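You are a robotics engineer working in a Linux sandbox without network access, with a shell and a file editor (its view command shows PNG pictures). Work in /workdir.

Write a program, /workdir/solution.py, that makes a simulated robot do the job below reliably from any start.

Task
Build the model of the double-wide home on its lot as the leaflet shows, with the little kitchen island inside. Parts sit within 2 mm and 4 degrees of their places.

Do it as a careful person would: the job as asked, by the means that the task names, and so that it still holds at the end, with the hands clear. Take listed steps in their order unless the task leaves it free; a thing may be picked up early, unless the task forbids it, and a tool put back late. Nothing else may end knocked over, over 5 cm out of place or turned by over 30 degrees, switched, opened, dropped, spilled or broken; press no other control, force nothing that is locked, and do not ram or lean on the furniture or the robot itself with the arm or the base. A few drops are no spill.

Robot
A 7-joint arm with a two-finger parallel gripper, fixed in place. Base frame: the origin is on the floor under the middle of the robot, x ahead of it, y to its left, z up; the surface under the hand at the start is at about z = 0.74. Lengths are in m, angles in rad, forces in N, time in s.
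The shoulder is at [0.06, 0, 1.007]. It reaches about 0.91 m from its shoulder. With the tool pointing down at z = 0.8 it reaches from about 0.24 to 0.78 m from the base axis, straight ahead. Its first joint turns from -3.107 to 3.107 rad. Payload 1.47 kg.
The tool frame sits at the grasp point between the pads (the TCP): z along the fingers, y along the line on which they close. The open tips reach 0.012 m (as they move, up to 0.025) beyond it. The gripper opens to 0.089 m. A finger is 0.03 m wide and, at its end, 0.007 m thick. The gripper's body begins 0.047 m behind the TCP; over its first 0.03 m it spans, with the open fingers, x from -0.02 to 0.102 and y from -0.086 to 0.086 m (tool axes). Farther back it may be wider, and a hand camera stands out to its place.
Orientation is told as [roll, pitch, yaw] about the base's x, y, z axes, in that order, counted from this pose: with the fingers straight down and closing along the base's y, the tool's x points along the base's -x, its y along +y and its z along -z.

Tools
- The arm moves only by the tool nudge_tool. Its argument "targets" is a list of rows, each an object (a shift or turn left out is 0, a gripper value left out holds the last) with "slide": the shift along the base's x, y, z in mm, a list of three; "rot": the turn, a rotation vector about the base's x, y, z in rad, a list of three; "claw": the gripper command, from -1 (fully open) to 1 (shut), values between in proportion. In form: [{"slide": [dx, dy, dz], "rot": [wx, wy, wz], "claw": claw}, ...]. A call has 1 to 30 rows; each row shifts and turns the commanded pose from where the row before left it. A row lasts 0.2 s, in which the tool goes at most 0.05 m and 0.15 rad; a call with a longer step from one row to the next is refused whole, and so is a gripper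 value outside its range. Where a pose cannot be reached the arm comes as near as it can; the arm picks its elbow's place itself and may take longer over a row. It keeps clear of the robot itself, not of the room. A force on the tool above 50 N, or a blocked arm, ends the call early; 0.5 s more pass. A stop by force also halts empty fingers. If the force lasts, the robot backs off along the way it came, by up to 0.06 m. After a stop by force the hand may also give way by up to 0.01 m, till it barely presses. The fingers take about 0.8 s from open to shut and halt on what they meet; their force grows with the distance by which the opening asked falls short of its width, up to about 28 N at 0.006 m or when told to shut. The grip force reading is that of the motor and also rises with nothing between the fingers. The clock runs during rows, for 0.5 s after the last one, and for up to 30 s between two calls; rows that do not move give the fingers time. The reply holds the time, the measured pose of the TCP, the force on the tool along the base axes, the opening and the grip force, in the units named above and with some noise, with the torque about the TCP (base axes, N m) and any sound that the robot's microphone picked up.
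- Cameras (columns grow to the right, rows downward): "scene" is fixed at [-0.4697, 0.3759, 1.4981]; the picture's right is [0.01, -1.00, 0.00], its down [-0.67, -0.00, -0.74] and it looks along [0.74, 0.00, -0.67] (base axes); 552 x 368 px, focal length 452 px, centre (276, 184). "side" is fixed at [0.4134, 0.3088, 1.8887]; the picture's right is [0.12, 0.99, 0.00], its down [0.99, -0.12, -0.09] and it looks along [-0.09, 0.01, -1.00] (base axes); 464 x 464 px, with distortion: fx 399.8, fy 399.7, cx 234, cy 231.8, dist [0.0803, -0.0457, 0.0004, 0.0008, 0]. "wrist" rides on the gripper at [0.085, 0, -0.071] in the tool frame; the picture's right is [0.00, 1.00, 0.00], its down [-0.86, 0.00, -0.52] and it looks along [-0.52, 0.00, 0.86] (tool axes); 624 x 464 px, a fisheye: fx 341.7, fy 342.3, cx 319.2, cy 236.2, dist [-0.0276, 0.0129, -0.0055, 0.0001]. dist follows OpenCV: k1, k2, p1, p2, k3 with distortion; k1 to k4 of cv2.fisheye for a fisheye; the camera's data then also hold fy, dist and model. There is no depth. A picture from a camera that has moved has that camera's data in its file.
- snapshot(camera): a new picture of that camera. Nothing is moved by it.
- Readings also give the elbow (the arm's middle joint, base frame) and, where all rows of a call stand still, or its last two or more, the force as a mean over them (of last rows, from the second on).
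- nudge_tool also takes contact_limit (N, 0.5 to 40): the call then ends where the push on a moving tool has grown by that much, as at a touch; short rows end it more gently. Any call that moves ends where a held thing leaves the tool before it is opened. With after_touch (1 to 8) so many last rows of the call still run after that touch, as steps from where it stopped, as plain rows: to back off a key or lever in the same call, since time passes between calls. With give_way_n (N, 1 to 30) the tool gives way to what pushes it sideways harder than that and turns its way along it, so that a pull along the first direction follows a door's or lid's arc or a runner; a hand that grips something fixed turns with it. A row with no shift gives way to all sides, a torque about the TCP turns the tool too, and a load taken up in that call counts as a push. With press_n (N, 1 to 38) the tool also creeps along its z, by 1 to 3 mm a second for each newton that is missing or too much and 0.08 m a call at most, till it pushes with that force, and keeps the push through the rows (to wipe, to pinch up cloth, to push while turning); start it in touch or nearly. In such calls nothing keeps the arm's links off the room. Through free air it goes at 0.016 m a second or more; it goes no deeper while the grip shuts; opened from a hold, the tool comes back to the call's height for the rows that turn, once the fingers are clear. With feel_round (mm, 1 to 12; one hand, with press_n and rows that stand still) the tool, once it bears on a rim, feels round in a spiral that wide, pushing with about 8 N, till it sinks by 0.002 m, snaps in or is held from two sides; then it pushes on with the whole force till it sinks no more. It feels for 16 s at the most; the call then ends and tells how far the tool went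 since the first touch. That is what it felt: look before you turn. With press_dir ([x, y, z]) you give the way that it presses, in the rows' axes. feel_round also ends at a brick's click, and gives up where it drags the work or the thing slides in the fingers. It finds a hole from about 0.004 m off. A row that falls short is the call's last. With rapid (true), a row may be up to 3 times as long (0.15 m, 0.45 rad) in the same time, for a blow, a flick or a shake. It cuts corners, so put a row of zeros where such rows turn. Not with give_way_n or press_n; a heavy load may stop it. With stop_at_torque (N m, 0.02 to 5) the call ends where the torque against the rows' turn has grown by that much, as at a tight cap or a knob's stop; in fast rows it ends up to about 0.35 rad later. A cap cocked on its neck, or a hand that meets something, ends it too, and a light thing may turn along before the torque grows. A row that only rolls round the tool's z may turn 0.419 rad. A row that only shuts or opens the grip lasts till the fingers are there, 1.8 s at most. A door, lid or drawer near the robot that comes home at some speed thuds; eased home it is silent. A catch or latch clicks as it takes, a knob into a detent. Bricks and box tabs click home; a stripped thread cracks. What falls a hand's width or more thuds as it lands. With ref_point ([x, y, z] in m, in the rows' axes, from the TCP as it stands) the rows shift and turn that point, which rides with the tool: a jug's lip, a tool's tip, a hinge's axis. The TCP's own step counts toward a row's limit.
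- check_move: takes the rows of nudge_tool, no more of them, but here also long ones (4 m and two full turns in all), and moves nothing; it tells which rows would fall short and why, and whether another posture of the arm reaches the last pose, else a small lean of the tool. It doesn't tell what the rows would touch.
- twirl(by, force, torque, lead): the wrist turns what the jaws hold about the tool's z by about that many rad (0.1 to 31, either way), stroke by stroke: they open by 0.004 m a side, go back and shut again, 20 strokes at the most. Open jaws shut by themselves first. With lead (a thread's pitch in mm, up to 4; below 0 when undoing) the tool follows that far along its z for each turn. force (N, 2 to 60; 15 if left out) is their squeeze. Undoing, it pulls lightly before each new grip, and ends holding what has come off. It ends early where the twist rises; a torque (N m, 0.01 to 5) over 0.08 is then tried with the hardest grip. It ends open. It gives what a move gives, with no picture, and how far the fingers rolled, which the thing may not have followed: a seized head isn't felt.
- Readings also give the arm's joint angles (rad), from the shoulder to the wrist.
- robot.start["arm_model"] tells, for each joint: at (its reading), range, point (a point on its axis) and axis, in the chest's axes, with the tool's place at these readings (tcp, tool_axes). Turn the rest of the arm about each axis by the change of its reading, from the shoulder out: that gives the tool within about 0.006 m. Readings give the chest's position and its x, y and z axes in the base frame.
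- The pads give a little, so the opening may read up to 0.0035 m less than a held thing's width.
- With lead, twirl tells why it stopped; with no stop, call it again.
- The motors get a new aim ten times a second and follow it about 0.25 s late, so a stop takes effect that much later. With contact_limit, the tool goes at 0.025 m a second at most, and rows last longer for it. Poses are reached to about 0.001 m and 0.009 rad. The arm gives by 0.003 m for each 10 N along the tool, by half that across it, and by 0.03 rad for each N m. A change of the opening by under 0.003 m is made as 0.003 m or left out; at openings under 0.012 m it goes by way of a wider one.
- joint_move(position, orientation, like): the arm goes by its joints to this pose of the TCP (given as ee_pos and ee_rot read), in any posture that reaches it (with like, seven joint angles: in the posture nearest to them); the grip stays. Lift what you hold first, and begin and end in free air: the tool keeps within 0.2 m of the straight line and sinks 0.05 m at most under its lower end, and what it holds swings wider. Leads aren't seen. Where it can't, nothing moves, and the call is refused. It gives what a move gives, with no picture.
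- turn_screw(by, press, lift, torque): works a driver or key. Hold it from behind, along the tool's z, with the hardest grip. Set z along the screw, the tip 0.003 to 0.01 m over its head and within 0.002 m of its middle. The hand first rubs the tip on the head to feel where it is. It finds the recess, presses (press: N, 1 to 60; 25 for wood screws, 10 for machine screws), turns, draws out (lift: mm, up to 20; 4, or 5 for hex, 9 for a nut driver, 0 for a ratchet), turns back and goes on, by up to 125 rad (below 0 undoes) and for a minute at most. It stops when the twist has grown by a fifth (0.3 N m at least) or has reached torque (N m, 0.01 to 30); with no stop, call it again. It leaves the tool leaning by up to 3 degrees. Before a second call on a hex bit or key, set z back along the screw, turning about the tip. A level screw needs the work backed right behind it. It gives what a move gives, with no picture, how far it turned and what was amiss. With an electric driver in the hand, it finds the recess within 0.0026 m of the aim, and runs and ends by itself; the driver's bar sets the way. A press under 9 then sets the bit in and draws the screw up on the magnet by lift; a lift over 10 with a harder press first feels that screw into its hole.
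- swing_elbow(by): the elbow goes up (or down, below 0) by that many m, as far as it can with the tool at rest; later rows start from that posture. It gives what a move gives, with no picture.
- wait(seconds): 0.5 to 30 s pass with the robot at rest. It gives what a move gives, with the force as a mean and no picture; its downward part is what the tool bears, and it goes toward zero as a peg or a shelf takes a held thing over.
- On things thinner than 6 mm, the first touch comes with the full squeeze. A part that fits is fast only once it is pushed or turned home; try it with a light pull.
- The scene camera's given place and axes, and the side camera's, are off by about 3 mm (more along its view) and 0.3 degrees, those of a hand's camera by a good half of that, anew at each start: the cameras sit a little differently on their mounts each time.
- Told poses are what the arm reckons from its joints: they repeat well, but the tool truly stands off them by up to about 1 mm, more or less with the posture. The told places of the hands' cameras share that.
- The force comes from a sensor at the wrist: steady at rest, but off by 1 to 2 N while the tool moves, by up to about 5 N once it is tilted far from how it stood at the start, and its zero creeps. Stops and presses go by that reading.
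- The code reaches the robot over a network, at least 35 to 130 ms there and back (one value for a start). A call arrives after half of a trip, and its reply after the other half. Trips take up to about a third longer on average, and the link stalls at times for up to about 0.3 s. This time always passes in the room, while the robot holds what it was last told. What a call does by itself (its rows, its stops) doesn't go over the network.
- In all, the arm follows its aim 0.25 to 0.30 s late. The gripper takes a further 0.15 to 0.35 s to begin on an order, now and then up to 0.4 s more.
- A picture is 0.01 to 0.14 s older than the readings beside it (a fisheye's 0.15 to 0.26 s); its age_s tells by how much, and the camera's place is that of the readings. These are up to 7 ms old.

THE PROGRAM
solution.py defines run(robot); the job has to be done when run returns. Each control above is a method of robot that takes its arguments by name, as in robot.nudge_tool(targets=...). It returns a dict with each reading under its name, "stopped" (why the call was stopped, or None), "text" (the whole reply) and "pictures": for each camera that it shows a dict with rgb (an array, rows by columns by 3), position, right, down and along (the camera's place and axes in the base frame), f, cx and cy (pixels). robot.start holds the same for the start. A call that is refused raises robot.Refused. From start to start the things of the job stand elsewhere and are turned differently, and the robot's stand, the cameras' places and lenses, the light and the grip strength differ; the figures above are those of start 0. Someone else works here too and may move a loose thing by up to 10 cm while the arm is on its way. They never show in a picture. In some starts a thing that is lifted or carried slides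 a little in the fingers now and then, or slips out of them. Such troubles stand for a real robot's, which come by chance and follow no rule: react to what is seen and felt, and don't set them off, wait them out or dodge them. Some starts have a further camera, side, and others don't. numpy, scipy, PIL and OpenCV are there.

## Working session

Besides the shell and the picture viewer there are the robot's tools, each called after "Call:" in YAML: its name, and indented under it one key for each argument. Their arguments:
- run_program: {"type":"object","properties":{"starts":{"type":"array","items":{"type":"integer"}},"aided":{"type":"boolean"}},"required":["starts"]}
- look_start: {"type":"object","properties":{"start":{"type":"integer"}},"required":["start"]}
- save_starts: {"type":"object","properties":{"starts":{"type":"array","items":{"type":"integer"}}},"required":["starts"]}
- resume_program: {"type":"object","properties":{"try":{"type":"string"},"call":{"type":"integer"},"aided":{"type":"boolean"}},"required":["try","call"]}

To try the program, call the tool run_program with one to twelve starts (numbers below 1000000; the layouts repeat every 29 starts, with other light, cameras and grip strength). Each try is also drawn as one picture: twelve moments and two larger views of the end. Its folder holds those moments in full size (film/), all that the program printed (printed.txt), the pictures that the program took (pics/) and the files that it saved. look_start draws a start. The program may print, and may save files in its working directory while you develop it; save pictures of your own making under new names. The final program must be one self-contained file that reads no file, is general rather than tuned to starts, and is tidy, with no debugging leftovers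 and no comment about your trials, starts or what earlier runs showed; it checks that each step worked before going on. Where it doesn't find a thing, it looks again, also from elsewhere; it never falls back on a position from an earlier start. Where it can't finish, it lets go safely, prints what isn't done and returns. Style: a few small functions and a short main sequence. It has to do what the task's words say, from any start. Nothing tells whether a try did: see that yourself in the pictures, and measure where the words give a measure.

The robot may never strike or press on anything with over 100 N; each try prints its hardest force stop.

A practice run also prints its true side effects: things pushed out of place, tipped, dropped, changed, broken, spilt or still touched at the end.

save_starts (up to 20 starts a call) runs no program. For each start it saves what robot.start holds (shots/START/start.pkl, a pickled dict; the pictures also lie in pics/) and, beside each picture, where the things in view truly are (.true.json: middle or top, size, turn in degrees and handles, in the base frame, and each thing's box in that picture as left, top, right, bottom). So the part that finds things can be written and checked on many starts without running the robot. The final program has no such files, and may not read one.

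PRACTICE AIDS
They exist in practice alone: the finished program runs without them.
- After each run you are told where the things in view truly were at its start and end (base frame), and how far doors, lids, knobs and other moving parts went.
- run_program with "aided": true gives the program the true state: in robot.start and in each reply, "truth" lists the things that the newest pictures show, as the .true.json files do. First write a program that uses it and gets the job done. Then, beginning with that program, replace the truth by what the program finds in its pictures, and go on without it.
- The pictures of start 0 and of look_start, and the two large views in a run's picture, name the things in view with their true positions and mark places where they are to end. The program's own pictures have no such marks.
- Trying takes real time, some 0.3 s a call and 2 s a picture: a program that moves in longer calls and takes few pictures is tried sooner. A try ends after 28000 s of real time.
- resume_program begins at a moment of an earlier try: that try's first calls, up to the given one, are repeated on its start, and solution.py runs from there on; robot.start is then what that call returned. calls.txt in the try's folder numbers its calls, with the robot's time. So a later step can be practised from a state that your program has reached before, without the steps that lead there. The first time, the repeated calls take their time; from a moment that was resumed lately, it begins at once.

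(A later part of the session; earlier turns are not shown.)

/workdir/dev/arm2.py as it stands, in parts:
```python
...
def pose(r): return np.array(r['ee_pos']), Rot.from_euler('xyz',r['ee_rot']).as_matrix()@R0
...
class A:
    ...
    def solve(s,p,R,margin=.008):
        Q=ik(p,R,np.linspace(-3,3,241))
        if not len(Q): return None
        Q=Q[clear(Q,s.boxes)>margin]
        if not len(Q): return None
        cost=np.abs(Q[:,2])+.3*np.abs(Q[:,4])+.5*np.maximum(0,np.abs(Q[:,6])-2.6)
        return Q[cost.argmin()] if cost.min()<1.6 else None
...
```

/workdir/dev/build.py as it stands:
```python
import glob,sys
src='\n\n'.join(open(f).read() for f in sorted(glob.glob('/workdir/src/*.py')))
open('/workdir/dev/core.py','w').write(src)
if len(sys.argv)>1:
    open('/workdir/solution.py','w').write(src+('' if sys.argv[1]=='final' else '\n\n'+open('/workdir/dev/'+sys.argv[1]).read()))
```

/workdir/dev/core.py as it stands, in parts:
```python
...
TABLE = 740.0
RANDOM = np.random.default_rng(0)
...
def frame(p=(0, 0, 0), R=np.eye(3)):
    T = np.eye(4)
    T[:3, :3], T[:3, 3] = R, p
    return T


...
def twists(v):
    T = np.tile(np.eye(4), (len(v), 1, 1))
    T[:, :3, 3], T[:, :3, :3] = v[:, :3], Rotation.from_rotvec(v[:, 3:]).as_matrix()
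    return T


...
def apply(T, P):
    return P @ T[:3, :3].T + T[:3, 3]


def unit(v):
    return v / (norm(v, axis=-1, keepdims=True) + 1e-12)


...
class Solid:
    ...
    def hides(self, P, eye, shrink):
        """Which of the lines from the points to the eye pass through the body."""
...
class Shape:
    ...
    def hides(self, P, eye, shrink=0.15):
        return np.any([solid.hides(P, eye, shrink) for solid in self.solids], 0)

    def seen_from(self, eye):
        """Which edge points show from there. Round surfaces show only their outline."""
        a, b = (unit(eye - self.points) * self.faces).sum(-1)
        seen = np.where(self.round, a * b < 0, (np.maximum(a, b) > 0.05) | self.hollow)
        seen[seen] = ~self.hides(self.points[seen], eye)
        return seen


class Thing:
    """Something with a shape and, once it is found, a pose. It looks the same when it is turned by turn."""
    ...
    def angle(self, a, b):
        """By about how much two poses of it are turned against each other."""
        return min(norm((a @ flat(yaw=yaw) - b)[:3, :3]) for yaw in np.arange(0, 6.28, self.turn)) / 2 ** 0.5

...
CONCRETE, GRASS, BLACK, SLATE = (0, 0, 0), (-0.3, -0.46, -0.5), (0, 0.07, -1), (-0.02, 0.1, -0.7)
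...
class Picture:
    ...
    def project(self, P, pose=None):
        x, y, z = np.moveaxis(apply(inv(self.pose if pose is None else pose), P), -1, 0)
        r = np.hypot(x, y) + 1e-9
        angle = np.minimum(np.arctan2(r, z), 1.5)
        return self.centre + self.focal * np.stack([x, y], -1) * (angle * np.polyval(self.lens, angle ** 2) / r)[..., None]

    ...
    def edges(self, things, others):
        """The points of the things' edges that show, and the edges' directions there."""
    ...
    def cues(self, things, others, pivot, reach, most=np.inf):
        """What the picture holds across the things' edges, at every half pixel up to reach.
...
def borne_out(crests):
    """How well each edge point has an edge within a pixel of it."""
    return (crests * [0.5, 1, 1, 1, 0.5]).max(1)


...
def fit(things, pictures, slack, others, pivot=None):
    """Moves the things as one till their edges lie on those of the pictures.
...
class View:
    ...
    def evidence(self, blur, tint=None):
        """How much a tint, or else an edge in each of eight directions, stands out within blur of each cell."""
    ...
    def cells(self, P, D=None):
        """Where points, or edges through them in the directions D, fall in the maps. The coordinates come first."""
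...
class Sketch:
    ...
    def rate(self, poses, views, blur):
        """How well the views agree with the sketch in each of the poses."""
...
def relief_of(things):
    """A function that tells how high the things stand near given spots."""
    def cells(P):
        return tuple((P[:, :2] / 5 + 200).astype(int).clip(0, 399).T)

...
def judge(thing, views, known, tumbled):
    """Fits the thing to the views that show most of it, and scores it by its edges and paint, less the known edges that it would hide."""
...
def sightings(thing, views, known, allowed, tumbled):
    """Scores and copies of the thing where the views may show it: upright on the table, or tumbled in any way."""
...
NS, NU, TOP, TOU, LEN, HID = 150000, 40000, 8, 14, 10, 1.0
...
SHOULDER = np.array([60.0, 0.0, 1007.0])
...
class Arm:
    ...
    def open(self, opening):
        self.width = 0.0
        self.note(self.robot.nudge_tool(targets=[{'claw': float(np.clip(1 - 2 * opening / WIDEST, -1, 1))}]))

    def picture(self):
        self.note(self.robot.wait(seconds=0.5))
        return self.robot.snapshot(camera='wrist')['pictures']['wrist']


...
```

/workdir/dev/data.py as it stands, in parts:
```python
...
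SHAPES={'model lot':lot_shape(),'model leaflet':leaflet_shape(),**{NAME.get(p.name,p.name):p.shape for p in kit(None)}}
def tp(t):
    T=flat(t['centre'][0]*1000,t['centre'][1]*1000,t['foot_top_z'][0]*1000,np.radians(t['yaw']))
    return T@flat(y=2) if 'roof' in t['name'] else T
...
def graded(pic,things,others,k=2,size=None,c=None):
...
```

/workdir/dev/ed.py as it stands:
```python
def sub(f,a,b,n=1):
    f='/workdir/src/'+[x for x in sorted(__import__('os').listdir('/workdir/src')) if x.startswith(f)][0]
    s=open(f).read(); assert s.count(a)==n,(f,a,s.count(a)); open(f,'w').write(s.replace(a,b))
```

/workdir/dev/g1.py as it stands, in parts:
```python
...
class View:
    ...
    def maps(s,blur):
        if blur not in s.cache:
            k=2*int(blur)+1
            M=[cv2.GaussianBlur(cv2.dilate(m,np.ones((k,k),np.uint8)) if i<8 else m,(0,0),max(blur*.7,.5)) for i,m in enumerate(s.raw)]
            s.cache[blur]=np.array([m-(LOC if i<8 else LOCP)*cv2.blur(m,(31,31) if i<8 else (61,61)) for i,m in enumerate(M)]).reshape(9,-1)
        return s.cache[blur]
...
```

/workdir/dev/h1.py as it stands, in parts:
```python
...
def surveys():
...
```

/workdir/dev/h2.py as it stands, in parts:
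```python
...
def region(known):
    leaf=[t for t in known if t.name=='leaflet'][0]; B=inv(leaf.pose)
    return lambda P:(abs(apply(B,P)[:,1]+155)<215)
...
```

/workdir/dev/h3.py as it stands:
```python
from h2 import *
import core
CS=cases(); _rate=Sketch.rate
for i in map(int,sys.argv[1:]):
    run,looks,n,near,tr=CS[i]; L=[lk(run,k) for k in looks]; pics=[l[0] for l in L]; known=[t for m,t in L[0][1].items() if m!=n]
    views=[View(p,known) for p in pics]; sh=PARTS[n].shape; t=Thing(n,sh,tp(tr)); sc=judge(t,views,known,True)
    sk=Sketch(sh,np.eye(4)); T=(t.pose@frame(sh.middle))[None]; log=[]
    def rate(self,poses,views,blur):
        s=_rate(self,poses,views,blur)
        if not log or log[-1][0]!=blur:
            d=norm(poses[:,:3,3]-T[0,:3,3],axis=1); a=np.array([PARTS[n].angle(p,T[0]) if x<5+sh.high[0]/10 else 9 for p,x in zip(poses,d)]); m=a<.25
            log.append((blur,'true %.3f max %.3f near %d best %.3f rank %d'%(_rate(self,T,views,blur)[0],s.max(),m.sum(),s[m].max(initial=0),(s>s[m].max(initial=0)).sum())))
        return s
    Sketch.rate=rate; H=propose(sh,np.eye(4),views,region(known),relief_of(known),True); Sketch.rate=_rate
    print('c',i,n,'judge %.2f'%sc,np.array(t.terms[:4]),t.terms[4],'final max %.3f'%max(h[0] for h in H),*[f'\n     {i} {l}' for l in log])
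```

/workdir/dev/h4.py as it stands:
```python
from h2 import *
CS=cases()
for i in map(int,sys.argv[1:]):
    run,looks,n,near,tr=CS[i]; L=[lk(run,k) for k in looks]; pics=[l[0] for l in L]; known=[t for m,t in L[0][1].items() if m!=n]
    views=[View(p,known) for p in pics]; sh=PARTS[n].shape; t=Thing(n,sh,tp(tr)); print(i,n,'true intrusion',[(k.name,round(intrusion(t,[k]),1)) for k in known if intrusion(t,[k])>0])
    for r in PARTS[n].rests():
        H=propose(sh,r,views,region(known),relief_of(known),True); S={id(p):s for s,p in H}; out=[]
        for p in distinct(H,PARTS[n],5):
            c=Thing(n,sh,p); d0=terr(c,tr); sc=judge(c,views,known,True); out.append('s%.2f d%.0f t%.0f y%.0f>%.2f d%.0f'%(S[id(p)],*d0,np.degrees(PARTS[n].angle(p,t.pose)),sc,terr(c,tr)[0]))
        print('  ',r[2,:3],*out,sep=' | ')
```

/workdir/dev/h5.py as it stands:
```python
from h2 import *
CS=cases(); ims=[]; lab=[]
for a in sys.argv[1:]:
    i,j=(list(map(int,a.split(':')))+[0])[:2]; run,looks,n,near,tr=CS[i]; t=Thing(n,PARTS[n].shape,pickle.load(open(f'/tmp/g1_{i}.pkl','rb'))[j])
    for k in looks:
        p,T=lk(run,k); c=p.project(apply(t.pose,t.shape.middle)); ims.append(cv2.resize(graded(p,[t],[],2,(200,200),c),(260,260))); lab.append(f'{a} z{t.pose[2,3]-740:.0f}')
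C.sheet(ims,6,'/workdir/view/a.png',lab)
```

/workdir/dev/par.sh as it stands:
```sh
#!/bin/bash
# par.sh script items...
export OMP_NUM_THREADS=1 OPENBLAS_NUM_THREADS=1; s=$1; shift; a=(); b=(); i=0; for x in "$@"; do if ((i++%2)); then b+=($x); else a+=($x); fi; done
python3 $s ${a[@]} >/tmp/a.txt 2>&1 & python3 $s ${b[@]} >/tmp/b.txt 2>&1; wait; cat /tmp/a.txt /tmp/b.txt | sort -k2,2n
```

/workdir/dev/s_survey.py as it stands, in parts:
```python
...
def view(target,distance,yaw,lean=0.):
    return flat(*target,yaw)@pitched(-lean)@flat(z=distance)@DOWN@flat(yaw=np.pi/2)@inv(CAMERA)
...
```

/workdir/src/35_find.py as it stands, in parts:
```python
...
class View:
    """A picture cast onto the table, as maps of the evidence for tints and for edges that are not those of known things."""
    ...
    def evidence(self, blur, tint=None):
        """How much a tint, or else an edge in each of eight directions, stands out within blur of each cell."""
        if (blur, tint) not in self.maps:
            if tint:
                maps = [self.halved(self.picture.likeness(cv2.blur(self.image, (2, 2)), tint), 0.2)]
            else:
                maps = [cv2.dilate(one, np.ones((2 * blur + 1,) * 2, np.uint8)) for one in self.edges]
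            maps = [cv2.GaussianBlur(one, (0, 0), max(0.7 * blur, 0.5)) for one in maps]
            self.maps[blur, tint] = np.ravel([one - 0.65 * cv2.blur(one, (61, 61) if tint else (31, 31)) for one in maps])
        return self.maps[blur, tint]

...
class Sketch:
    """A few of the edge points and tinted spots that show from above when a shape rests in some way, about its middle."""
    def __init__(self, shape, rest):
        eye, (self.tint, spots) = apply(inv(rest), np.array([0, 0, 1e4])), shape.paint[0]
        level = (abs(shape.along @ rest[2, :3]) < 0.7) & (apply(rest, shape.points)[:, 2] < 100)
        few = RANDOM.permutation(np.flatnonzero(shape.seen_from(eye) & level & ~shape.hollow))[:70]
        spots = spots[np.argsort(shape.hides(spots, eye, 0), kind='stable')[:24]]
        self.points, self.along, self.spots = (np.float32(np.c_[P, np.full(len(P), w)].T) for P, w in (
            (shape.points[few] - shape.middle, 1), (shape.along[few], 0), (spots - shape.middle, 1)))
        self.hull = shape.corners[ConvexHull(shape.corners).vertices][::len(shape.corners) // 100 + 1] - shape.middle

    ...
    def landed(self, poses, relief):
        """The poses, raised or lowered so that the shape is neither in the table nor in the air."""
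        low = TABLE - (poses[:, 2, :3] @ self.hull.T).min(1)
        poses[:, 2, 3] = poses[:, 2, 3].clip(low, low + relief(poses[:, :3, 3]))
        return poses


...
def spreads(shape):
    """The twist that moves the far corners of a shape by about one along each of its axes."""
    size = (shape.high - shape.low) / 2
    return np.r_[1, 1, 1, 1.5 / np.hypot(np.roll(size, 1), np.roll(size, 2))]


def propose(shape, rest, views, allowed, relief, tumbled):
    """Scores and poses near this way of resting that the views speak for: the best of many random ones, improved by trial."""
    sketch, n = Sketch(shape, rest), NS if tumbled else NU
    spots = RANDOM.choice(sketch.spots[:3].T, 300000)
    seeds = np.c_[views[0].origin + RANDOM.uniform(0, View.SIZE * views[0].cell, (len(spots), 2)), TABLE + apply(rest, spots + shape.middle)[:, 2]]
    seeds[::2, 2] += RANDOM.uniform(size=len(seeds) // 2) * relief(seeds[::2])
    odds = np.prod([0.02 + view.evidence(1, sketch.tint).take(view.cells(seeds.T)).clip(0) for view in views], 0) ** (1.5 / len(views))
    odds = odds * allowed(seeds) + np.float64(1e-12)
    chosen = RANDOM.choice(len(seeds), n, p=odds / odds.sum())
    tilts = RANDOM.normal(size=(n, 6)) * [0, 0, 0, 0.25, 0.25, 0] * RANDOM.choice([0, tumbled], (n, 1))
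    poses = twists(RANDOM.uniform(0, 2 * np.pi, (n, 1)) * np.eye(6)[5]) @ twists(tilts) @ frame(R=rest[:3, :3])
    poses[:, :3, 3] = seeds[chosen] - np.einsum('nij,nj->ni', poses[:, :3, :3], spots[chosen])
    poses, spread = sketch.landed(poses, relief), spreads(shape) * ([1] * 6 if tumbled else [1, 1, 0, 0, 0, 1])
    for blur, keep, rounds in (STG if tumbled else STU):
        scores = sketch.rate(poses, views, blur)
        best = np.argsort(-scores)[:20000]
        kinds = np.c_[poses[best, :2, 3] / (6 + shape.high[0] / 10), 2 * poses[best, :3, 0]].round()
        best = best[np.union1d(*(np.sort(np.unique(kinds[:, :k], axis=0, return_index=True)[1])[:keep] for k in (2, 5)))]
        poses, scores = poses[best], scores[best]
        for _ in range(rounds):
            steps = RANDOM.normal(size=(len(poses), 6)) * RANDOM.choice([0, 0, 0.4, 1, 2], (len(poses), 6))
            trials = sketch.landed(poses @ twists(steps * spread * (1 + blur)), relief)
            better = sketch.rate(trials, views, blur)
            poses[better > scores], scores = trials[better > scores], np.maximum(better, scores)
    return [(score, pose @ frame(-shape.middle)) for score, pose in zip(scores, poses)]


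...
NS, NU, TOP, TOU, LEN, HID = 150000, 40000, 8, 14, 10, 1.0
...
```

View /workdir/view/a.png

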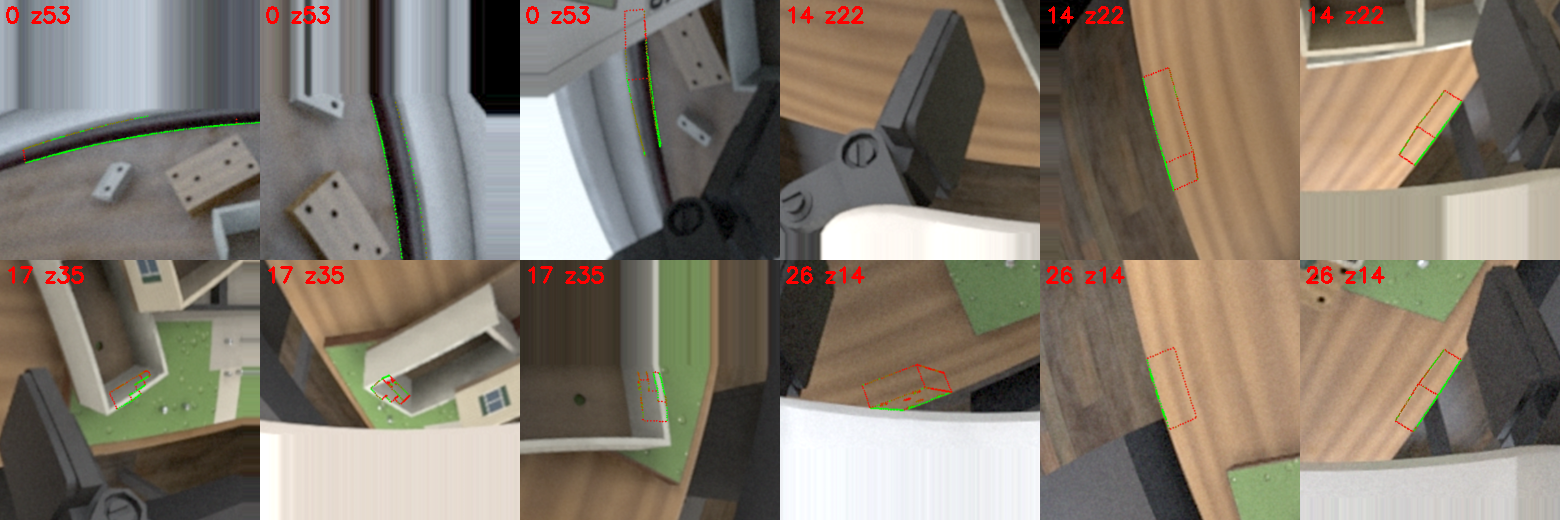

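```bash
cd /workdir/dev; python3 - <<'E'
from ed import sub
sub('20','''CONCRETE, GRASS, BLACK, SLATE = (0, 0, 0), (-0.3, -0.46, -0.5), (0, 0.07, -1), (-0.02, 0.1, -0.7)
GREY, CREAM, SAND, BRICK = (-0.03, 0.03, 0.1), (0.02, -0.05, 0.05), (0.06, -0.15, 0.2), (0.58, -0.12, -0.5)
PINE, TEAL, LEAF = (-0.29, -0.09, -0.8), (-0.19, 0.03, -0.6), (-0.5, -0.58, -1)
RED, OAK, TAUPE, MAROON = (0.8, 0.02, -0.55), (0.19, -0.25, -0.25), (0.14, -0.1, -0.45), (0.45, 0, -1.2)''','''CONCRETE, GRASS, BLACK, SLATE = (0, 0, 0), (-0.3, -0.45, -0.35), (0, 0.06, -1.15), (-0.02, 0.09, -0.6)
GREY, CREAM, SAND, BRICK = (-0.03, 0.03, 0), (0.02, -0.07, -0.1), (0.05, -0.14, 0.3), (0.62, -0.11, -0.5)
PINE, TEAL, LEAF = (-0.29, -0.07, -0.8), (-0.19, 0.06, -0.45), (-0.55, -0.6, -0.95)
RED, OAK, TAUPE, MAROON = (0.8, 0.03, -0.6), (0.16, -0.18, -0.15), (0.12, -0.1, -0.25), (0.5, -0.14, -1.3)''')
sub('35','''        eye, (self.tint, spots) = apply(inv(rest), np.array([0, 0, 1e4])), shape.paint[0]
        level = (abs(shape.along @ rest[2, :3]) < 0.7) & (apply(rest, shape.points)[:, 2] < 100)
        few = RANDOM.permutation(np.flatnonzero(shape.seen_from(eye) & level & ~shape.hollow))[:70]
        spots = spots[np.argsort(shape.hides(spots, eye, 0), kind='stable')[:24]]
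''','''        eye, (x, y, z) = apply(inv(rest), np.array([0, 0, 1e4])), abs(rest[:3, :3] @ shape.along.T)
        level = shape.seen_from(eye) & ~shape.hollow & (z < 0.7) & (apply(rest, shape.points)[:, 2] < 100)
        few = np.concatenate([np.resize(RANDOM.permutation(np.flatnonzero(level & way)), 36) for way in (x > y, x <= y)])
        paint = [(tint, spots[~shape.hides(spots, eye, 0)][:24]) for tint, spots in shape.paint]
        self.tint, spots = max(paint, key=lambda pair: min(len(pair[1]), 6))
''')
sub('35','''            edges = np.mean([view.evidence(blur).take(view.cells(P, D)).mean(1) for view in views], 0)
''','''            edges = np.mean([view.evidence(blur).take(view.cells(P, D)).reshape(len(batch), 2, -1).mean(2) for view in views], 0)
''')
sub('35',"scores.append(edges * np.prod","scores.append((edges.mean(1) + edges.min(1)) * np.prod")
sub('35','''    support, count = fit([thing], [view.picture for view in views], slack, known, pivot)
''','''    support, count = fit([thing], [view.picture for view in views], slack, known, pivot)
    levers, _, crests = (np.vstack(column) for column in zip(*(view.picture.cues([thing], known, thing.pose, 1) for view in views)))
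    ways = unit(levers[:, :3])
    worst = np.linalg.eigvals(np.linalg.solve(ways.T @ ways + np.eye(3), ways.T * borne_out(crests) @ ways + 0.3 * np.eye(3))).real.min()
''')
sub('35','''    edges = (support * count - HID * max(hidden, 0) * 2.3 / shape.step) / (count + 0.1 * len(shape.points))''','''    edges = ((support * worst) ** 0.5 * count - HID * max(hidden, 0) * 2.3 / shape.step) / (count + 0.1 * len(shape.points))''')
E
python3 build.py; time ./par.sh h2.py $(seq 0 31) $(seq 38 44);  time ./par.sh h1.py $(seq 2 12)
```

```text
ok  0 front cha 0 7s | 0.29(e0.40/0.47 c0.45 #11) d1 t0 | bad 0.21(e0.27/0.30 c0.51 #2) d85 t20
ok  1 grey sect 11 12s | 0.49(e0.66/0.70 c0.48 #0) d2 t11 | bad 0.39(e0.58/0.67 c0.52 #22) d2 t168
ok  2 cream sec 12 12s | 0.56(e0.67/0.72 c0.62 #0) d1 t12 | bad 0.44(e0.59/0.73 c0.66 #22) d1 t169
ok  3 porch 162 7s | 0.42(e0.57/0.62 c0.46 #2) d2 t20 | bad 0.19(e0.29/0.36 c0.47 #10) d16 t38
ok  4 stairway 0 12s | 0.39(e0.53/0.59 c0.45 #1) d1 t3 | bad 0.34(e0.55/0.63 c0.42 #28) d2 t173
ok  5 sign 99 9s | 0.45(e0.65/0.75 c0.54 #14) d2 t97 | bad 0.33(e0.48/0.57 c0.53 #17) d7 t123
ok  6 tree 90 7s | 0.27(e0.33/0.41 c0.81 #14) d2 t88 | bad 0.17(e0.23/0.29 c0.66 #16) d9 t81
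ok  7 back chas 0 8s | 0.60(e0.80/0.86 c0.48 #8) d1 t0 | bad 0.51(e0.80/0.85 c0.44 #14) d1 t180
BAD 8 front cha 0 8s | 0.55(e0.78/0.85 c0.41 #4) d1 t0 | bad 0.56(e0.79/0.89 c0.42 #5) d155 t0
ok  9 back chas 0 8s | 0.63(e0.74/0.81 c0.67 #1) d1 t1 | bad 0.24(e0.34/0.69 c0.61 #9) d256 t38
ok  10 front cha 0 8s | 0.55(e0.67/0.77 c0.62 #0) d1 t0 | bad 0.22(e0.35/0.63 c0.44 #15) d73 t71
ok  11 grey sect 9 13s | 0.60(e0.77/0.83 c0.55 #0) d1 t9 | bad 0.31(e0.69/0.81 c0.19 #23) d1 t171
BAD 12 cream sec 9 12s | 0.52(e0.67/0.72 c0.53 #0) d1 t9 | bad 0.55(e0.72/0.84 c0.69 #22) d1 t171
BAD 13 ridge cap 73 11s | - | bad 0.21(e0.29/0.48 c0.64 #1) d15 t74
BAD 14 porch 149 7s | - | bad 0.21(e0.33/0.37 c0.44 #6) d146 t84
ok  15 stairway 0 12s | 0.66(e0.73/0.82 c0.77 #22) d1 t2 | bad 0.48(e0.62/0.74 c0.74 #23) d1 t177
ok  16 stairway 0 12s | 0.64(e0.71/0.79 c0.76 #0) d1 t1 | bad 0.48(e0.62/0.73 c0.73 #22) d1 t177
ok  17 stairway 90 12s | 0.37(e0.52/0.57 c0.57 #23) d2 t96 | bad 0.25(e0.37/0.50 c0.54 #10) d144 t95
ok  18 sign 68 9s | 0.43(e0.62/0.77 c0.54 #1) d1 t68 | bad 0.30(e0.48/0.63 c0.45 #30) d4 t115
ok  19 tree 90 7s | 0.30(e0.42/0.53 c0.56 #14) d1 t89 | bad 0.07(e0.16/0.25 c0.21 #28) d165 t130
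ok  20 back chas 0 8s | 0.53(e0.66/0.73 c0.56 #2) d0 t0 | bad 0.25(e0.34/0.46 c0.47 #10) d68 t0
ok  21 cream sec 0 15s | 0.67(e0.79/0.85 c0.65 #0) d1 t0 | bad 0.55(e0.71/0.84 c0.71 #22) d1 t179
ok  22 chimney r 0 21s | 0.62(e0.70/0.83 c0.74 #0) d1 t1 | bad 0.33(e0.38/0.55 c0.68 #5) d5 t12
ok  23 cooler ro 29 17s | 0.35(e0.40/0.52 c0.69 #3) d4 t27 | bad 0.23(e0.37/0.44 c0.40 #14) d14 t149
ok  24 ridge cap 0 13s | 0.57(e0.67/0.79 c0.66 #0) d1 t2 | bad 0.49(e0.60/0.72 c0.60 #15) d2 t11
ok  25 ridge cap 73 15s | 0.41(e0.54/0.59 c0.69 #0) d1 t73 | bad 0.29(e0.34/0.44 c0.69 #14) d4 t31
BAD 26 porch 0 9s | - | bad 0.17(e0.24/0.48 c0.62 #5) d158 t55
ok  27 stairway 0 14s | 0.61(e0.68/0.73 c0.78 #0) d1 t2 | bad 0.45(e0.57/0.64 c0.77 #17) d1 t175
BAD 28 sign 99 11s | 0.29(e0.45/0.53 c0.48 #14) d4 t100 | bad 0.36(e0.52/0.57 c0.55 #15) d3 t78
ok  29 tree 90 8s | 0.35(e0.44/0.54 c0.80 #14) d1 t89 | bad 0.22(e0.27/0.36 c0.79 #24) d1 t105
ok  30 grey sect 0 14s | 0.57(e0.68/0.84 c0.65 #0) d1 t0 | bad 0.20(e0.28/0.90 c0.57 #22) d1 t180
ok  31 cream sec 0 12s | 0.73(e0.81/0.86 c0.77 #0) d1 t0 | bad 0.54(e0.74/0.90 c0.63 #22) d1 t180
ok  38 ridge cap 73 12s | 0.53(e0.66/0.78 c0.78 #1) d2 t75 | bad 0.38(e0.45/0.57 c0.67 #15) d5 t6
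BAD 39 porch 0 7s | - | bad 0.16(e0.21/0.35 c0.51 #13) d190 t37
ok  40 stairway 0 13s | 0.68(e0.72/0.78 c0.85 #1) d2 t2 | bad 0.52(e0.64/0.74 c0.83 #23) d2 t177
ok  41 stairway 0 12s | 0.68(e0.72/0.78 c0.85 #1) d2 t2 | bad 0.53(e0.66/0.76 c0.79 #16) d4 t175
ok  42 stairway 146 14s | 0.59(e0.78/0.86 c0.69 #14) d2 t147 | bad 0.44(e0.51/0.56 c0.68 #0) d4 t18
BAD 43 sign 0 9s | - | bad 0.10(e0.20/0.43 c0.26 #18) d13 t142
ok  44 tree 90 8s | 0.23(e0.35/0.46 c0.47 #15) d1 t89 | bad 0.14(e0.21/0.28 c0.53 #28) d1 t68
s 2 start9 26s fron 53/29 grey 57/48 crea 53/42 isla 31/16!MISS chim 65/30 cool 64/28 ridg 47/24 porc 53/25 stai 59/37 cano 49/10 sign 51/24 tree 40/14
s 3 start1 26s fron 45/22!MISS!MISS grey 58/46 crea 56/49 isla 56/18 chim 57/29 cool 62/27 ridg 46/29 porc 59/27 stai 57/34 cano 46/12 sign 45/22!MISS tree 36/15
s 4 start2 26s fron 53/24!MISS grey 63/48 crea 64/48 isla 50/15 chim 64/33 cool 65/31 ridg 50/28 porc 52/28 stai 59/35 cano 44/10!MISS sign 46/21 tree 38/13
s 5 start3 27s fron 51/23 grey 53/49 crea 61/47 isla 44/15!MISS chim 63/28 cool 58/30 ridg 45/26!MISS porc 64/28 stai 60/33 cano 45/8!MISS sign 39/15!MISS tree 41/11
s 6 start10 26s fron 56/27 grey 61/48 crea 65/51 isla 42/30!MISS chim 65/29 cool 59/33 ridg 52/26 porc 66/26 stai 57/29 cano 46/9 sign 39/12!MISS tree 37/12
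s 7 start12 27s fron 39/17!MISS!MISS grey 50/44 crea 49/39 isla 35/15!MISS chim 54/28 cool 49/23 ridg 38/18!MISS porc 50/25 stai 48/32 cano 35/9!MISS sign 37/17!MISS tree 35/8
s 8 start5 26s fron 53/21 grey 69/53 crea 66/52 isla 0/20!MISS chim 66/38 cool 63/31 ridg 53/25 porc 57/28 stai 65/46 cano 50/11 sign 49/25 tree 41/7
s 9 start6 27s fron 51/22 grey 62/48 crea 70/51 isla 41/27!MISS chim 62/32 cool 64/30 ridg 53/25 porc 59/24 stai 54/34 cano 49/11 sign 42/17!MISS tree 43/15
s 10 start7 27s fron 47/24 grey 60/48 crea 58/48 isla 48/20 chim 61/26 cool 65/30 ridg 51/29 porc 49/25 stai 65/38 cano 45/11!MISS sign 44/22!MISS tree 36/6
s 11 start8 27s fron 57/32 grey 62/47 crea 68/53 isla 0/19!MISS chim 65/33 cool 65/32 ridg 53/27 porc 58/29 stai 51/32 cano 52/10 sign 47/16 tree 43/20
s 12 start13 27s fron 51/26 grey 61/51 crea 64/51 isla 48/16 chim 65/25 cool 62/37 ridg 47/25 porc 55/22 stai 61/36 cano 46/11 sign 42/20!MISS tree 41/11
real	3m36.382s
user	7m2.464s
sys	0m0.962s

real	2m43.327s
user	4m56.314s
sys	0m2.914s
```

```bash
cd /workdir/dev; python3 - <<'E'
from ed import sub
s=open('/workdir/src/35_find.py').read()
a=s.index("def propose("); b=s.index("    for blur, keep, rounds in")
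s=s[:a]+'''def first_tries(sketch, views, allowed, relief, tumbled):
    """Random poses that lay some edge of the sketch on an edge that all the views show near its tint."""
    n = 400000
    seeds = np.c_[views[0].origin + RANDOM.uniform(0, View.SIZE * views[0].cell, (n, 2)), TABLE + RANDOM.choice(sketch.heights, n)]
    seeds[::2, 2] += RANDOM.uniform(size=n // 2) * relief(seeds[::2])
    angles = RANDOM.uniform(0, 2 * np.pi, n)
    odds = np.prod([(0.01 + view.evidence(1).take(view.cells(seeds.T, [np.cos(angles), np.sin(angles), 0])).clip(0))
                    * (0.03 + view.evidence(2, sketch.tint).take(view.cells(seeds.T)).clip(0)) for view in views], 0, float)
    odds = odds ** (WP / len(views)) * allowed(seeds) + 1e-12
    n = NS if tumbled else NU
    chosen, points = RANDOM.choice(len(seeds), n, p=odds / odds.sum()), RANDOM.integers(len(sketch.heights), size=n)
    tilts = twists(RANDOM.normal(size=(n, 6)) * [0, 0, 0, 0.25, 0.25, 0] * RANDOM.choice([0, tumbled], (n, 1))) @ frame(R=sketch.rest[:3, :3])
    x, y, _, _ = np.einsum('nij,jn->in', tilts, sketch.along[:, points])
    yaws = angles[chosen] - np.arctan2(y, x) + RANDOM.choice([0, np.pi], n)
    poses = twists(yaws[:, None] * np.eye(6)[5]) @ tilts
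    poses[:, :3, 3] = seeds[chosen] - np.einsum('nij,jn->ni', poses[:, :3], sketch.points[:, points])
    return sketch.landed(poses, relief)


def propose(shape, rest, views, allowed, relief, tumbled):
    """Scores and poses near this way of resting that the views speak for: the best of many random ones, improved by trial."""
    sketch, spread = Sketch(shape, rest), spreads(shape) * ([1] * 6 if tumbled else [1, 1, 0, 0, 0, 1])
    poses = first_tries(sketch, views, allowed, relief, tumbled)
'''+s[b:]
open('/workdir/src/35_find.py','w').write(s)
sub('35',"        self.hull = ","        self.rest, self.heights = rest, apply(rest, shape.points[few])[:, 2]\n        self.hull = ")
sub('35',"self.maps[blur, tint] = np.ravel([one - 0.65 * cv2.blur(one, (61, 61) if tint else (31, 31)) for one in maps])","self.maps[blur, tint] = np.ravel([one - (LOCP if tint else 0.65) * cv2.blur(one, (61, 61) if tint else (31, 31)) for one in maps])")
sub('35',"exec(","WP, LOCP = 1.3, 0.45\nexec(")
E
python3 build.py; time ./par.sh h2.py 0 3 4 5 6 12 13 14 17 19 23 25 26 28 39 43 44 18;  time ./par.sh h1.py 2 5 7 8 10 11
```

```text
ok  0 front cha 0 7s | 0.29(e0.40/0.47 c0.45 #13) d1 t0 | bad 0.19(e0.26/0.30 c0.49 #6) d88 t20
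ok  3 porch 162 7s | 0.42(e0.58/0.63 c0.46 #7) d2 t20 | bad 0.18(e0.29/0.35 c0.29 #13) d244 t25
ok  4 stairway 0 12s | 0.39(e0.54/0.60 c0.45 #4) d1 t3 | bad 0.35(e0.55/0.66 c0.44 #6) d2 t176
ok  5 sign 99 8s | 0.45(e0.65/0.75 c0.54 #14) d3 t98 | bad 0.31(e0.44/0.51 c0.57 #15) d9 t75
ok  6 tree 90 8s | 0.27(e0.33/0.41 c0.80 #14) d2 t88 | bad 0.15(e0.20/0.28 c0.63 #16) d8 t74
ok  12 cream sec 9 13s | 0.65(e0.78/0.84 c0.63 #0) d1 t9 | bad 0.55(e0.72/0.84 c0.69 #22) d1 t171
ok  13 ridge cap 73 11s | 0.39(e0.51/0.61 c0.68 #14) d0 t74 | bad 0.22(e0.30/0.46 c0.64 #0) d9 t74
BAD 14 porch 149 7s | - | bad 0.19(e0.26/0.48 c0.62 #5) d180 t52
ok  17 stairway 90 11s | 0.35(e0.51/0.60 c0.55 #27) d1 t90 | bad 0.23(e0.33/0.38 c0.55 #11) d149 t87
ok  18 sign 68 9s | 0.42(e0.62/0.77 c0.52 #1) d1 t67 | bad 0.31(e0.48/0.62 c0.45 #18) d4 t115
ok  19 tree 90 6s | 0.30(e0.43/0.52 c0.56 #14) d1 t90 | bad 0.10(e0.16/0.29 c0.48 #23) d18 t125
BAD 23 cooler ro 29 18s | - | bad 0.29(e0.34/0.45 c0.70 #3) d1 t20
ok  25 ridge cap 73 13s | 0.41(e0.54/0.58 c0.71 #15) d1 t73 | bad 0.21(e0.24/0.35 c0.68 #1) d5 t31
BAD 26 porch 0 9s | - | bad 0.18(e0.23/0.54 c0.72 #4) d149 t55
ok  28 sign 99 10s | 0.42(e0.65/0.74 c0.48 #14) d1 t98 | bad 0.26(e0.40/0.48 c0.47 #0) d7 t85
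ok  39 porch 0 8s | 0.53(e0.76/0.82 c0.39 #2) d2 t1 | bad 0.15(e0.23/0.37 c0.50 #8) d197 t37
BAD 43 sign 0 9s | - | bad 0.07(e0.17/0.29 c0.16 #29) d18 t44
ok  44 tree 90 8s | 0.24(e0.36/0.47 c0.49 #14) d1 t87 | bad 0.14(e0.22/0.29 c0.44 #16) d3 t104
s 2 start9 28s fron 56/29 grey 57/48 crea 53/42 isla 30/16!MISS chim 65/31 cool 64/27 ridg 47/24 porc 53/25 stai 59/37 cano 49/14 sign 50/20 tree 40/7
s 5 start3 27s fron 51/26 grey 56/49 crea 59/46 isla 44/15!MISS chim 62/28 cool 59/30 ridg 47/27 porc 63/28 stai 60/34 cano 45/8 sign 39/17!MISS tree 42/7
s 7 start12 27s fron 42/18!MISS!MISS grey 48/43 crea 50/40 isla 34/17!MISS chim 53/28 cool 50/22 ridg 38/18!MISS porc 48/26 stai 48/32 cano 34/9!MISS sign 37/12!MISS tree 35/8
s 8 start5 26s fron 53/34 grey 69/53 crea 67/52 isla 0/21!MISS chim 66/38 cool 64/31 ridg 54/25 porc 58/27 stai 65/46 cano 50/10 sign 50/22 tree 39/8
s 10 start7 25s fron 49/23 grey 60/48 crea 58/48 isla 44/20!MISS chim 61/27 cool 64/31 ridg 48/27 porc 51/25 stai 64/39 cano 45/11 sign 46/25 tree 36/10
s 11 start8 25s fron 57/31 grey 60/47 crea 67/52 isla 43/21!MISS chim 65/33 cool 65/32 ridg 52/27 porc 60/25 stai 51/32 cano 51/10 sign 46/25 tree 43/21
real	1m32.039s
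user	2m53.417s
sys	0m0.806s

real	1m23.177s
user	2m41.421s
sys	0m1.216s
```

```bash
cd /workdir/dev; export OMP_NUM_THREADS=1; python3 h3.py 26; python3 h4.py 26; python3 h5.py 26 14; python3 - <<'E'
from h1 import *
run,k=surveys()[8]; p,T=lk(run,k); pics=[lk(run,j)[0] for j in range(k-4,k)]; ims=[]
for q in pics:
    q.pose=q.told@p.log['correction']
    for t in q.log['truth']:
        if 'island' in t['name']:
            th=Thing('i',SHAPES[t['name']],tp(t)); ims.append(cv2.resize(graded(q,[],[],2,(120,120),q.project(th.pose[:3,3])),(260,260))); known=[T['lot'],T['leaflet']]
            print(judge(th,[View(q,known)],known,False),th.terms)
a=cv2.imread('/workdir/view/a.png'); ims=np.hstack(ims); cv2.imwrite('/workdir/view/a.png',np.vstack([a,np.pad(ims,((0,0),(0,a.shape[1]-ims.shape[1]),(0,0)))]))
E
```

```text
c 26 porch judge 0.57 [  0.74   0.84 616.    12.11] [0.52] final max 0.728 
     26 (2, 'true 0.427 max 0.422 near 32 best 0.394 rank 1') 
     26 (1, 'true 0.460 max 0.594 near 18 best 0.463 rank 3') 
     26 (0, 'true 0.376 max 0.679 near 18 best 0.357 rank 20')
26 porch true intrusion []
   | [0. 0. 1.] | s0.71 d142 t54 y74>0.15 d144 | s0.70 d137 t55 y64>0.15 d140 | s0.68 d151 t55 y58>0.16 d152 | s0.67 d144 t55 y65>0.15 d147 | s0.66 d147 t55 y72>0.14 d149
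   | [-0.  1.  0.] | s0.67 d128 t48 y73>0.12 d130 | s0.66 d140 t85 y93>0.10 d142 | s0.66 d124 t37 y73>0.11 d123 | s0.65 d112 t95 y95>0.11 d109 | s0.65 d136 t137 y107>0.10 d137
   | [ 1. -0. -0.] | s0.68 d143 t90 y88>0.11 d144 | s0.67 d126 t140 y111>0.12 d125 | s0.67 d97 t80 y74>0.11 d95 | s0.66 d143 t145 y109>0.10 d144 | s0.66 d105 t139 y110>0.10 d105
0.22118987025520015 (np.float64(0.47805582001333496), np.float64(0.8481941892129462), 226, np.float64(0.0), array([0.15, 0.24]))
0.25701811244744815 (np.float64(0.4789716503180302), np.float64(0.8454865022749523), 224, np.float64(0.0), array([0.22, 0.21]))
0.0 (np.float64(0.0), 0.0, 0, np.float64(0.0), array([0.4, 0.4]))
0.0 (np.float64(0.0), 0.0, 0, np.float64(0.0), array([0.4, 0.4]))
```

View /workdir/view/a.png

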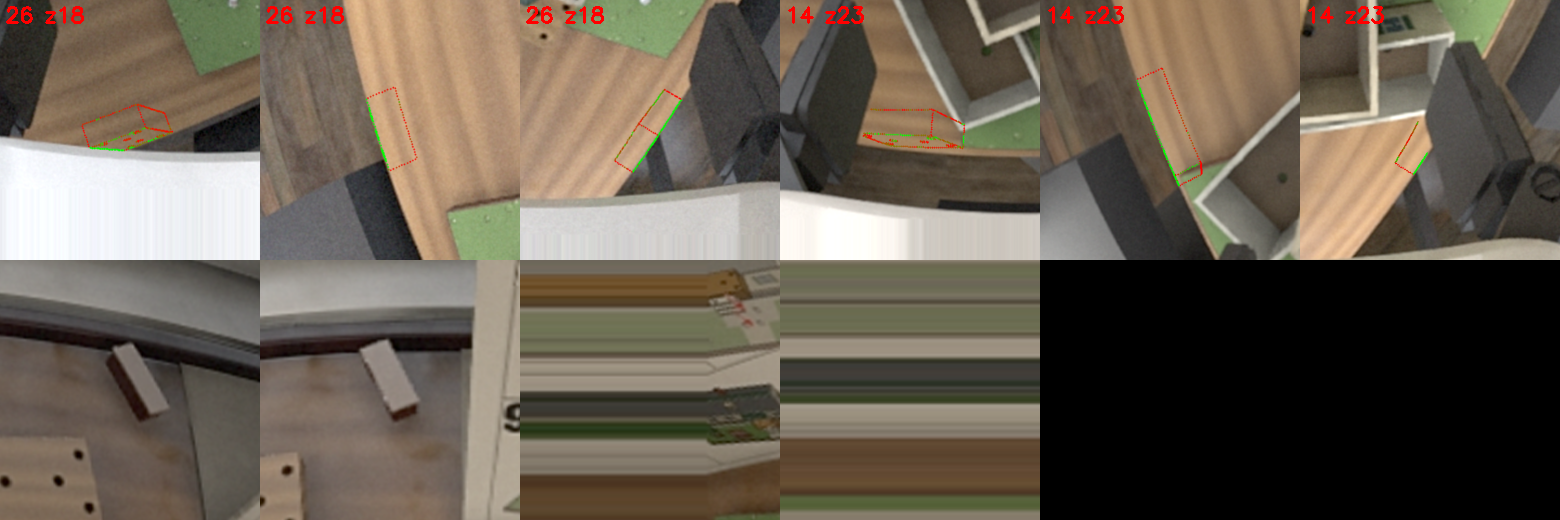

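```bash
cd /workdir/dev; python3 - <<'E'
from ed import sub
sub('20','''# A tint is the logarithm of red / green, blue / green and brightness, against the lot's concrete.''','''# A tint is the logarithm of red / green, blue / green and brightness, against the lot's concrete, and how loosely that holds.''')
sub('20','''CONCRETE, GRASS, BLACK, SLATE = (0, 0, 0), (-0.3, -0.45, -0.35), (0, 0.06, -1.15), (-0.02, 0.09, -0.6)
GREY, CREAM, SAND, BRICK = (-0.03, 0.03, 0), (0.02, -0.07, -0.1), (0.05, -0.14, 0.3), (0.62, -0.11, -0.5)
PINE, TEAL, LEAF = (-0.29, -0.07, -0.8), (-0.19, 0.06, -0.45), (-0.55, -0.6, -0.95)
RED, OAK, TAUPE, MAROON = (0.8, 0.03, -0.6), (0.16, -0.18, -0.15), (0.12, -0.1, -0.25), (0.5, -0.14, -1.3)''','''CONCRETE, GRASS, BLACK, SLATE = (0, 0, 0, 1), (-0.3, -0.45, -0.35, 1), (0, 0.06, -1.2, 1.2), (-0.02, 0.09, -0.6, 1)
GREY, CREAM, SAND, BRICK = (-0.03, 0.03, 0, 1), (0.02, -0.07, -0.1, 1), (0.05, -0.14, 0.3, 1), (0.62, -0.11, -0.5, 1)
PINE, TEAL, LEAF = (-0.29, -0.07, -0.8, 1), (-0.19, 0.06, -0.45, 1.1), (-0.55, -0.6, -0.95, 1)
RED, OAK, TAUPE, MAROON = (0.8, 0.03, -0.6, 1.3), (0.16, -0.18, -0.15, 1.3), (0.1, -0.06, -0.15, 1.5), (0.5, -0.14, -1.4, 1.5)''')
sub('30','''        spread = [0.06 + noise + 0.25 * abs(tint[0]), 0.06 + noise + 0.25 * abs(tint[1]), 0.55]
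''','''        spread = tint[3] * np.array([0.06 + noise + 0.25 * abs(tint[0]), 0.06 + noise + 0.25 * abs(tint[1]), 0.55])
''')
sub('30',"-1) - tint) / spread)","-1) - tint[:3]) / spread)")
sub('35','''        """How well the views agree with the sketch in each of the poses."""
        scores = []''','''        """How well the views agree with the sketch in each of the poses. Edges that all run one way count less."""
        scores, ways = [], np.exp(np.arange(8) * np.pi / 4 * 1j).astype(np.complex64)''')
sub('35','''            edges = np.mean([view.evidence(blur).take(view.cells(P, D)).reshape(len(batch), 2, -1).mean(2) for view in views], 0)
            paint = [0.03 + view.evidence(blur, self.tint).take(view.cells(Q)).mean(1).clip(0) for view in views]
            scores.append((edges.mean(1) + edges.min(1)) * np.prod(paint, 0) ** (0.6 / len(views)))
''','''            edges, paint = 0, 1
            for view in views:
                cells = view.cells(P, D)
                found = view.evidence(blur).take(cells)
                edges += found.mean(1) - ANI * abs((found * ways.take(cells // View.SIZE ** 2)).mean(1))
                paint *= 0.03 + view.evidence(blur, self.tint).take(view.cells(Q)).mean(1).clip(0)
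            scores.append(edges * paint ** (0.6 / len(views)))
''')
sub('35',"WP, LOCP = 1.3, 0.45","WP, LOCP, ANI = 1.3, 0.45, 0.6")
E
python3 build.py; time ./par.sh h2.py 0 3 4 5 6 12 13 14 17 19 23 25 26 28 39 43 44 18 1 24;  time ./par.sh h1.py $(seq 2 12)
```

```text
ok  0 front cha 0 8s | 0.31(e0.40/0.47 c0.53 #1) d1 t0 | bad 0.21(e0.26/0.29 c0.59 #0) d84 t13
ok  1 grey sect 11 13s | 0.49(e0.66/0.70 c0.48 #15) d2 t11 | bad 0.40(e0.59/0.67 c0.52 #23) d2 t168
ok  3 porch 162 8s | 0.47(e0.58/0.63 c0.59 #0) d2 t20 | bad 0.27(e0.40/0.45 c0.52 #18) d249 t113
ok  4 stairway 0 12s | 0.39(e0.53/0.59 c0.45 #23) d1 t3 | bad 0.35(e0.53/0.61 c0.48 #15) d2 t166
ok  5 sign 99 9s | 0.48(e0.65/0.75 c0.65 #14) d2 t97 | bad 0.32(e0.43/0.51 c0.66 #15) d9 t75
ok  6 tree 90 7s | 0.27(e0.33/0.41 c0.80 #15) d2 t87 | bad 0.15(e0.20/0.30 c0.63 #16) d9 t71
ok  12 cream sec 9 12s | 0.65(e0.78/0.84 c0.63 #0) d1 t9 | bad 0.55(e0.72/0.84 c0.69 #22) d1 t171
BAD 13 ridge cap 73 11s | - | bad 0.27(e0.33/0.40 c0.59 #4) d17 t15
BAD 14 porch 149 7s | - | bad 0.33(e0.44/0.51 c0.67 #15) d139 t72
ok  17 stairway 90 11s | 0.36(e0.52/0.60 c0.55 #46) d1 t90 | bad 0.26(e0.42/0.51 c0.40 #47) d3 t98
ok  18 sign 68 8s | 0.46(e0.62/0.77 c0.65 #14) d1 t67 | bad 0.34(e0.47/0.63 c0.62 #17) d2 t81
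ok  19 tree 90 7s | 0.28(e0.40/0.51 c0.54 #14) d1 t89 | bad 0.06(e0.11/0.23 c0.27 #13) d48 t17
ok  23 cooler ro 29 18s | 0.29(e0.33/0.42 c0.71 #7) d1 t23 | bad 0.25(e0.32/0.39 c0.53 #3) d8 t18
ok  24 ridge cap 0 12s | 0.55(e0.66/0.79 c0.65 #0) d1 t1 | bad 0.30(e0.37/0.59 c0.57 #2) d13 t8
BAD 25 ridge cap 73 13s | 0.35(e0.45/0.57 c0.71 #16) d1 t73 | bad 0.35(e0.40/0.48 c0.71 #1) d5 t34
ok  26 porch 0 8s | 0.61(e0.74/0.84 c0.63 #1) d0 t0 | bad 0.41(e0.47/0.63 c0.72 #2) d3 t11
ok  28 sign 99 11s | 0.45(e0.65/0.74 c0.54 #14) d1 t98 | bad 0.39(e0.52/0.57 c0.65 #16) d3 t77
ok  39 porch 0 8s | 0.62(e0.78/0.83 c0.56 #0) d2 t0 | bad 0.23(e0.29/0.35 c0.56 #2) d14 t2
BAD 43 sign 0 10s | - | bad 0.23(e0.29/0.43 c0.54 #6) d13 t11
ok  44 tree 90 7s | 0.23(e0.35/0.46 c0.47 #14) d1 t87 | bad 0.07(e0.11/0.21 c0.42 #22) d29 t144
s 2 start9 27s fron 56/31 grey 57/48 crea 53/42 isla 44/22!MISS chim 65/31 cool 64/28 ridg 47/24 porc 58/27 stai 59/34 cano 49/11 sign 54/27 tree 40/14
s 3 start1 28s fron 47/28!MISS grey 58/46 crea 56/49 isla 64/29 chim 57/29 cool 62/28 ridg 47/30 porc 61/29 stai 57/33 cano 46/12 sign 49/18 tree 0/14!MISS
s 4 start2 27s fron 57/24 grey 63/48 crea 64/49 isla 57/22 chim 64/33 cool 63/31 ridg 52/26 porc 58/29 stai 60/36 cano 45/11!MISS sign 50/15 tree 39/5
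s 5 start3 28s fron 55/32 grey 54/51 crea 60/47 isla 56/28 chim 61/29 cool 60/30 ridg 48/24 porc 66/29 stai 60/34 cano 46/12 sign 47/34 tree 42/5
s 6 start10 26s fron 57/31 grey 60/47 crea 65/51 isla 53/37 chim 65/25 cool 58/33 ridg 52/26 porc 69/28 stai 57/31 cano 47/22 sign 46/31 tree 38/10
s 7 start12 27s fron 41/22!MISS!MISS grey 49/45 crea 50/39 isla 42/19!MISS chim 53/28 cool 48/22 ridg 38/18!MISS porc 54/26 stai 47/31 cano 36/10!MISS sign 41/24!MISS tree 34/13
s 8 start5 27s fron 57/29 grey 70/54 crea 66/52 isla 51/28 chim 66/35 cool 63/31 ridg 54/24 porc 61/29 stai 65/45 cano 51/10 sign 56/34 tree 42/9
s 9 start6 27s fron 54/28 grey 63/50 crea 70/52 isla 49/33 chim 62/32 cool 65/30 ridg 51/24 porc 61/24 stai 55/35 cano 48/11 sign 47/22 tree 41/16
s 10 start7 27s fron 51/25 grey 58/49 crea 58/47 isla 56/28 chim 61/30 cool 64/31 ridg 50/29 porc 56/27 stai 65/40 cano 46/13 sign 49/17 tree 35/6
s 11 start8 27s fron 59/33 grey 61/47 crea 68/51 isla 51/26 chim 65/34 cool 65/33 ridg 53/25 porc 60/25 stai 53/32 cano 51/10 sign 52/22 tree 0/20!MISS
s 12 start13 26s fron 51/28 grey 60/52 crea 64/51 isla 54/23 chim 65/25 cool 62/36 ridg 49/23 porc 62/23 stai 60/35 cano 45/12 sign 49/22 tree 41/11
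real	1m46.964s
user	3m23.730s
sys	0m0.866s

real	2m46.389s
user	5m3.318s
sys	0m1.847s
```

```bash
cd /workdir/dev; python3 - <<'E'
from ed import sub
sub('35',"eye, (x, y, z) = apply","eye, (x, y, _) = apply")
sub('35',"~shape.hollow & (z < 0.7) & ","~shape.hollow & ")
E
python3 build.py; export OMP_NUM_THREADS=1; cat > h6.py <<'E'
from h1 import *
SV=surveys()
for i in (3,11):
    run,k=SV[i]; p,T=lk(run,k); pics=[lk(run,j)[0] for j in range(k-4,k)]; known=[T['lot'],T['leaflet']]
    for q in pics:
        q.pose=q.told@p.log['correction']
        for t in q.log['truth']:
            if 'tree' in t['name']:
                th=Thing('i',SHAPES[t['name']],tp(t)); V=[View(q,known)]; sc=judge(th,V,known,False)
                if not sc: continue
                sk=Sketch(th.shape,np.eye(4)); H=propose(th.shape,np.eye(4),V,region(known),relief_of([]),False); H.sort(key=lambda h:-h[0])
                print(run,'%.2f'%sc,[sk.rate((th.pose@frame(th.shape.middle))[None],V,b).round(2)[0] for b in (2,1,0)],[('%.2f d%.0f'%(s,norm((P-th.pose)[:3,3]))) for s,P in H[:25:4]],np.unique(sk.heights.round()))
E
python3 h6.py
cat > h7.py <<'E'
from h1 import *
import core
SV=surveys()
for i in map(int,sys.argv[1:]):
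    run,k=SV[i]; p,T=lk(run,k); out=[]
    for j in range(k-6):
        q=lk(run,j)[0]; t0=time.time()
        if j==0: q.white=np.array([1.35,1.27,1.16])*q.image.mean()
        for n,known,al in (('lot',[],lambda P:norm(P[:,:2]-SHOULDER[:2],axis=1)<800),('leaflet',[T['lot']],lambda P:norm(P[:,:2]-T['lot'].pose[:2,3],axis=1)<400)):
            r=sightings(PARTS[n],[View(q,known)],known,al,False); ok=lambda c:norm((c.pose-T[n].pose)[:3,3])<12 and c.angle(c.pose,T[n].pose)<.05
            out.append('%s %.0f/%.0f'%(n,100*max([s for s,c in r if ok(c)],default=0),100*max([s for s,c in r if not ok(c)],default=0))); q.white=p.white
    print('s',i,run,*out,'%.0fs'%(time.time()-t0))
E
./par.sh h7.py $(seq 2 12)
```

```text
016_start1 0.25 [np.float32(0.13), np.float32(0.13), np.float32(0.05)] ['0.13 d15', '0.10 d10', '0.10 d9', '0.10 d11', '0.08 d29', '0.05 d32', '0.04 d196'] [49.]
016_start1 0.21 [np.float32(0.14), np.float32(0.12), np.float32(0.06)] ['0.10 d12', '0.09 d11', '0.08 d11', '0.08 d1', '0.07 d1', '0.04 d306', '0.03 d34'] [49.]
018_start8 0.30 [np.float32(0.05), np.float32(0.06), np.float32(0.04)] ['0.19 d19', '0.16 d18', '0.15 d19', '0.15 d19', '0.08 d43', '0.07 d1', '0.05 d41'] [49.]
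018_start8 0.27 [np.float32(0.17), np.float32(0.15), np.float32(0.1)] ['0.18 d13', '0.16 d5', '0.15 d13', '0.14 d3', '0.08 d30', '0.06 d32', '0.05 d245'] [49.]
s 2 015_start9 lot 57/20 leaflet 57/31 2s
s 3 016_start1 lot 49/26 leaflet 58/27 lot 46/21 leaflet 58/26 2s
s 4 016_start2 lot 56/25 leaflet 62/44 2s
s 5 016_start3 lot 58/22 leaflet 56/41 2s
s 6 018_start10 lot 50/23 leaflet 64/36 lot 54/22 leaflet 63/29 2s
s 7 018_start12 lot 39/20 leaflet 59/34 2s
s 8 018_start5 lot 52/21 leaflet 59/37 2s
s 9 018_start6 lot 55/20 leaflet 57/36 2s
s 10 018_start7 lot 41/22 leaflet 54/46 2s
s 11 018_start8 lot 63/24 leaflet 55/38 2s
s 12 019_start13 lot 55/28 leaflet 46/38 2s
```

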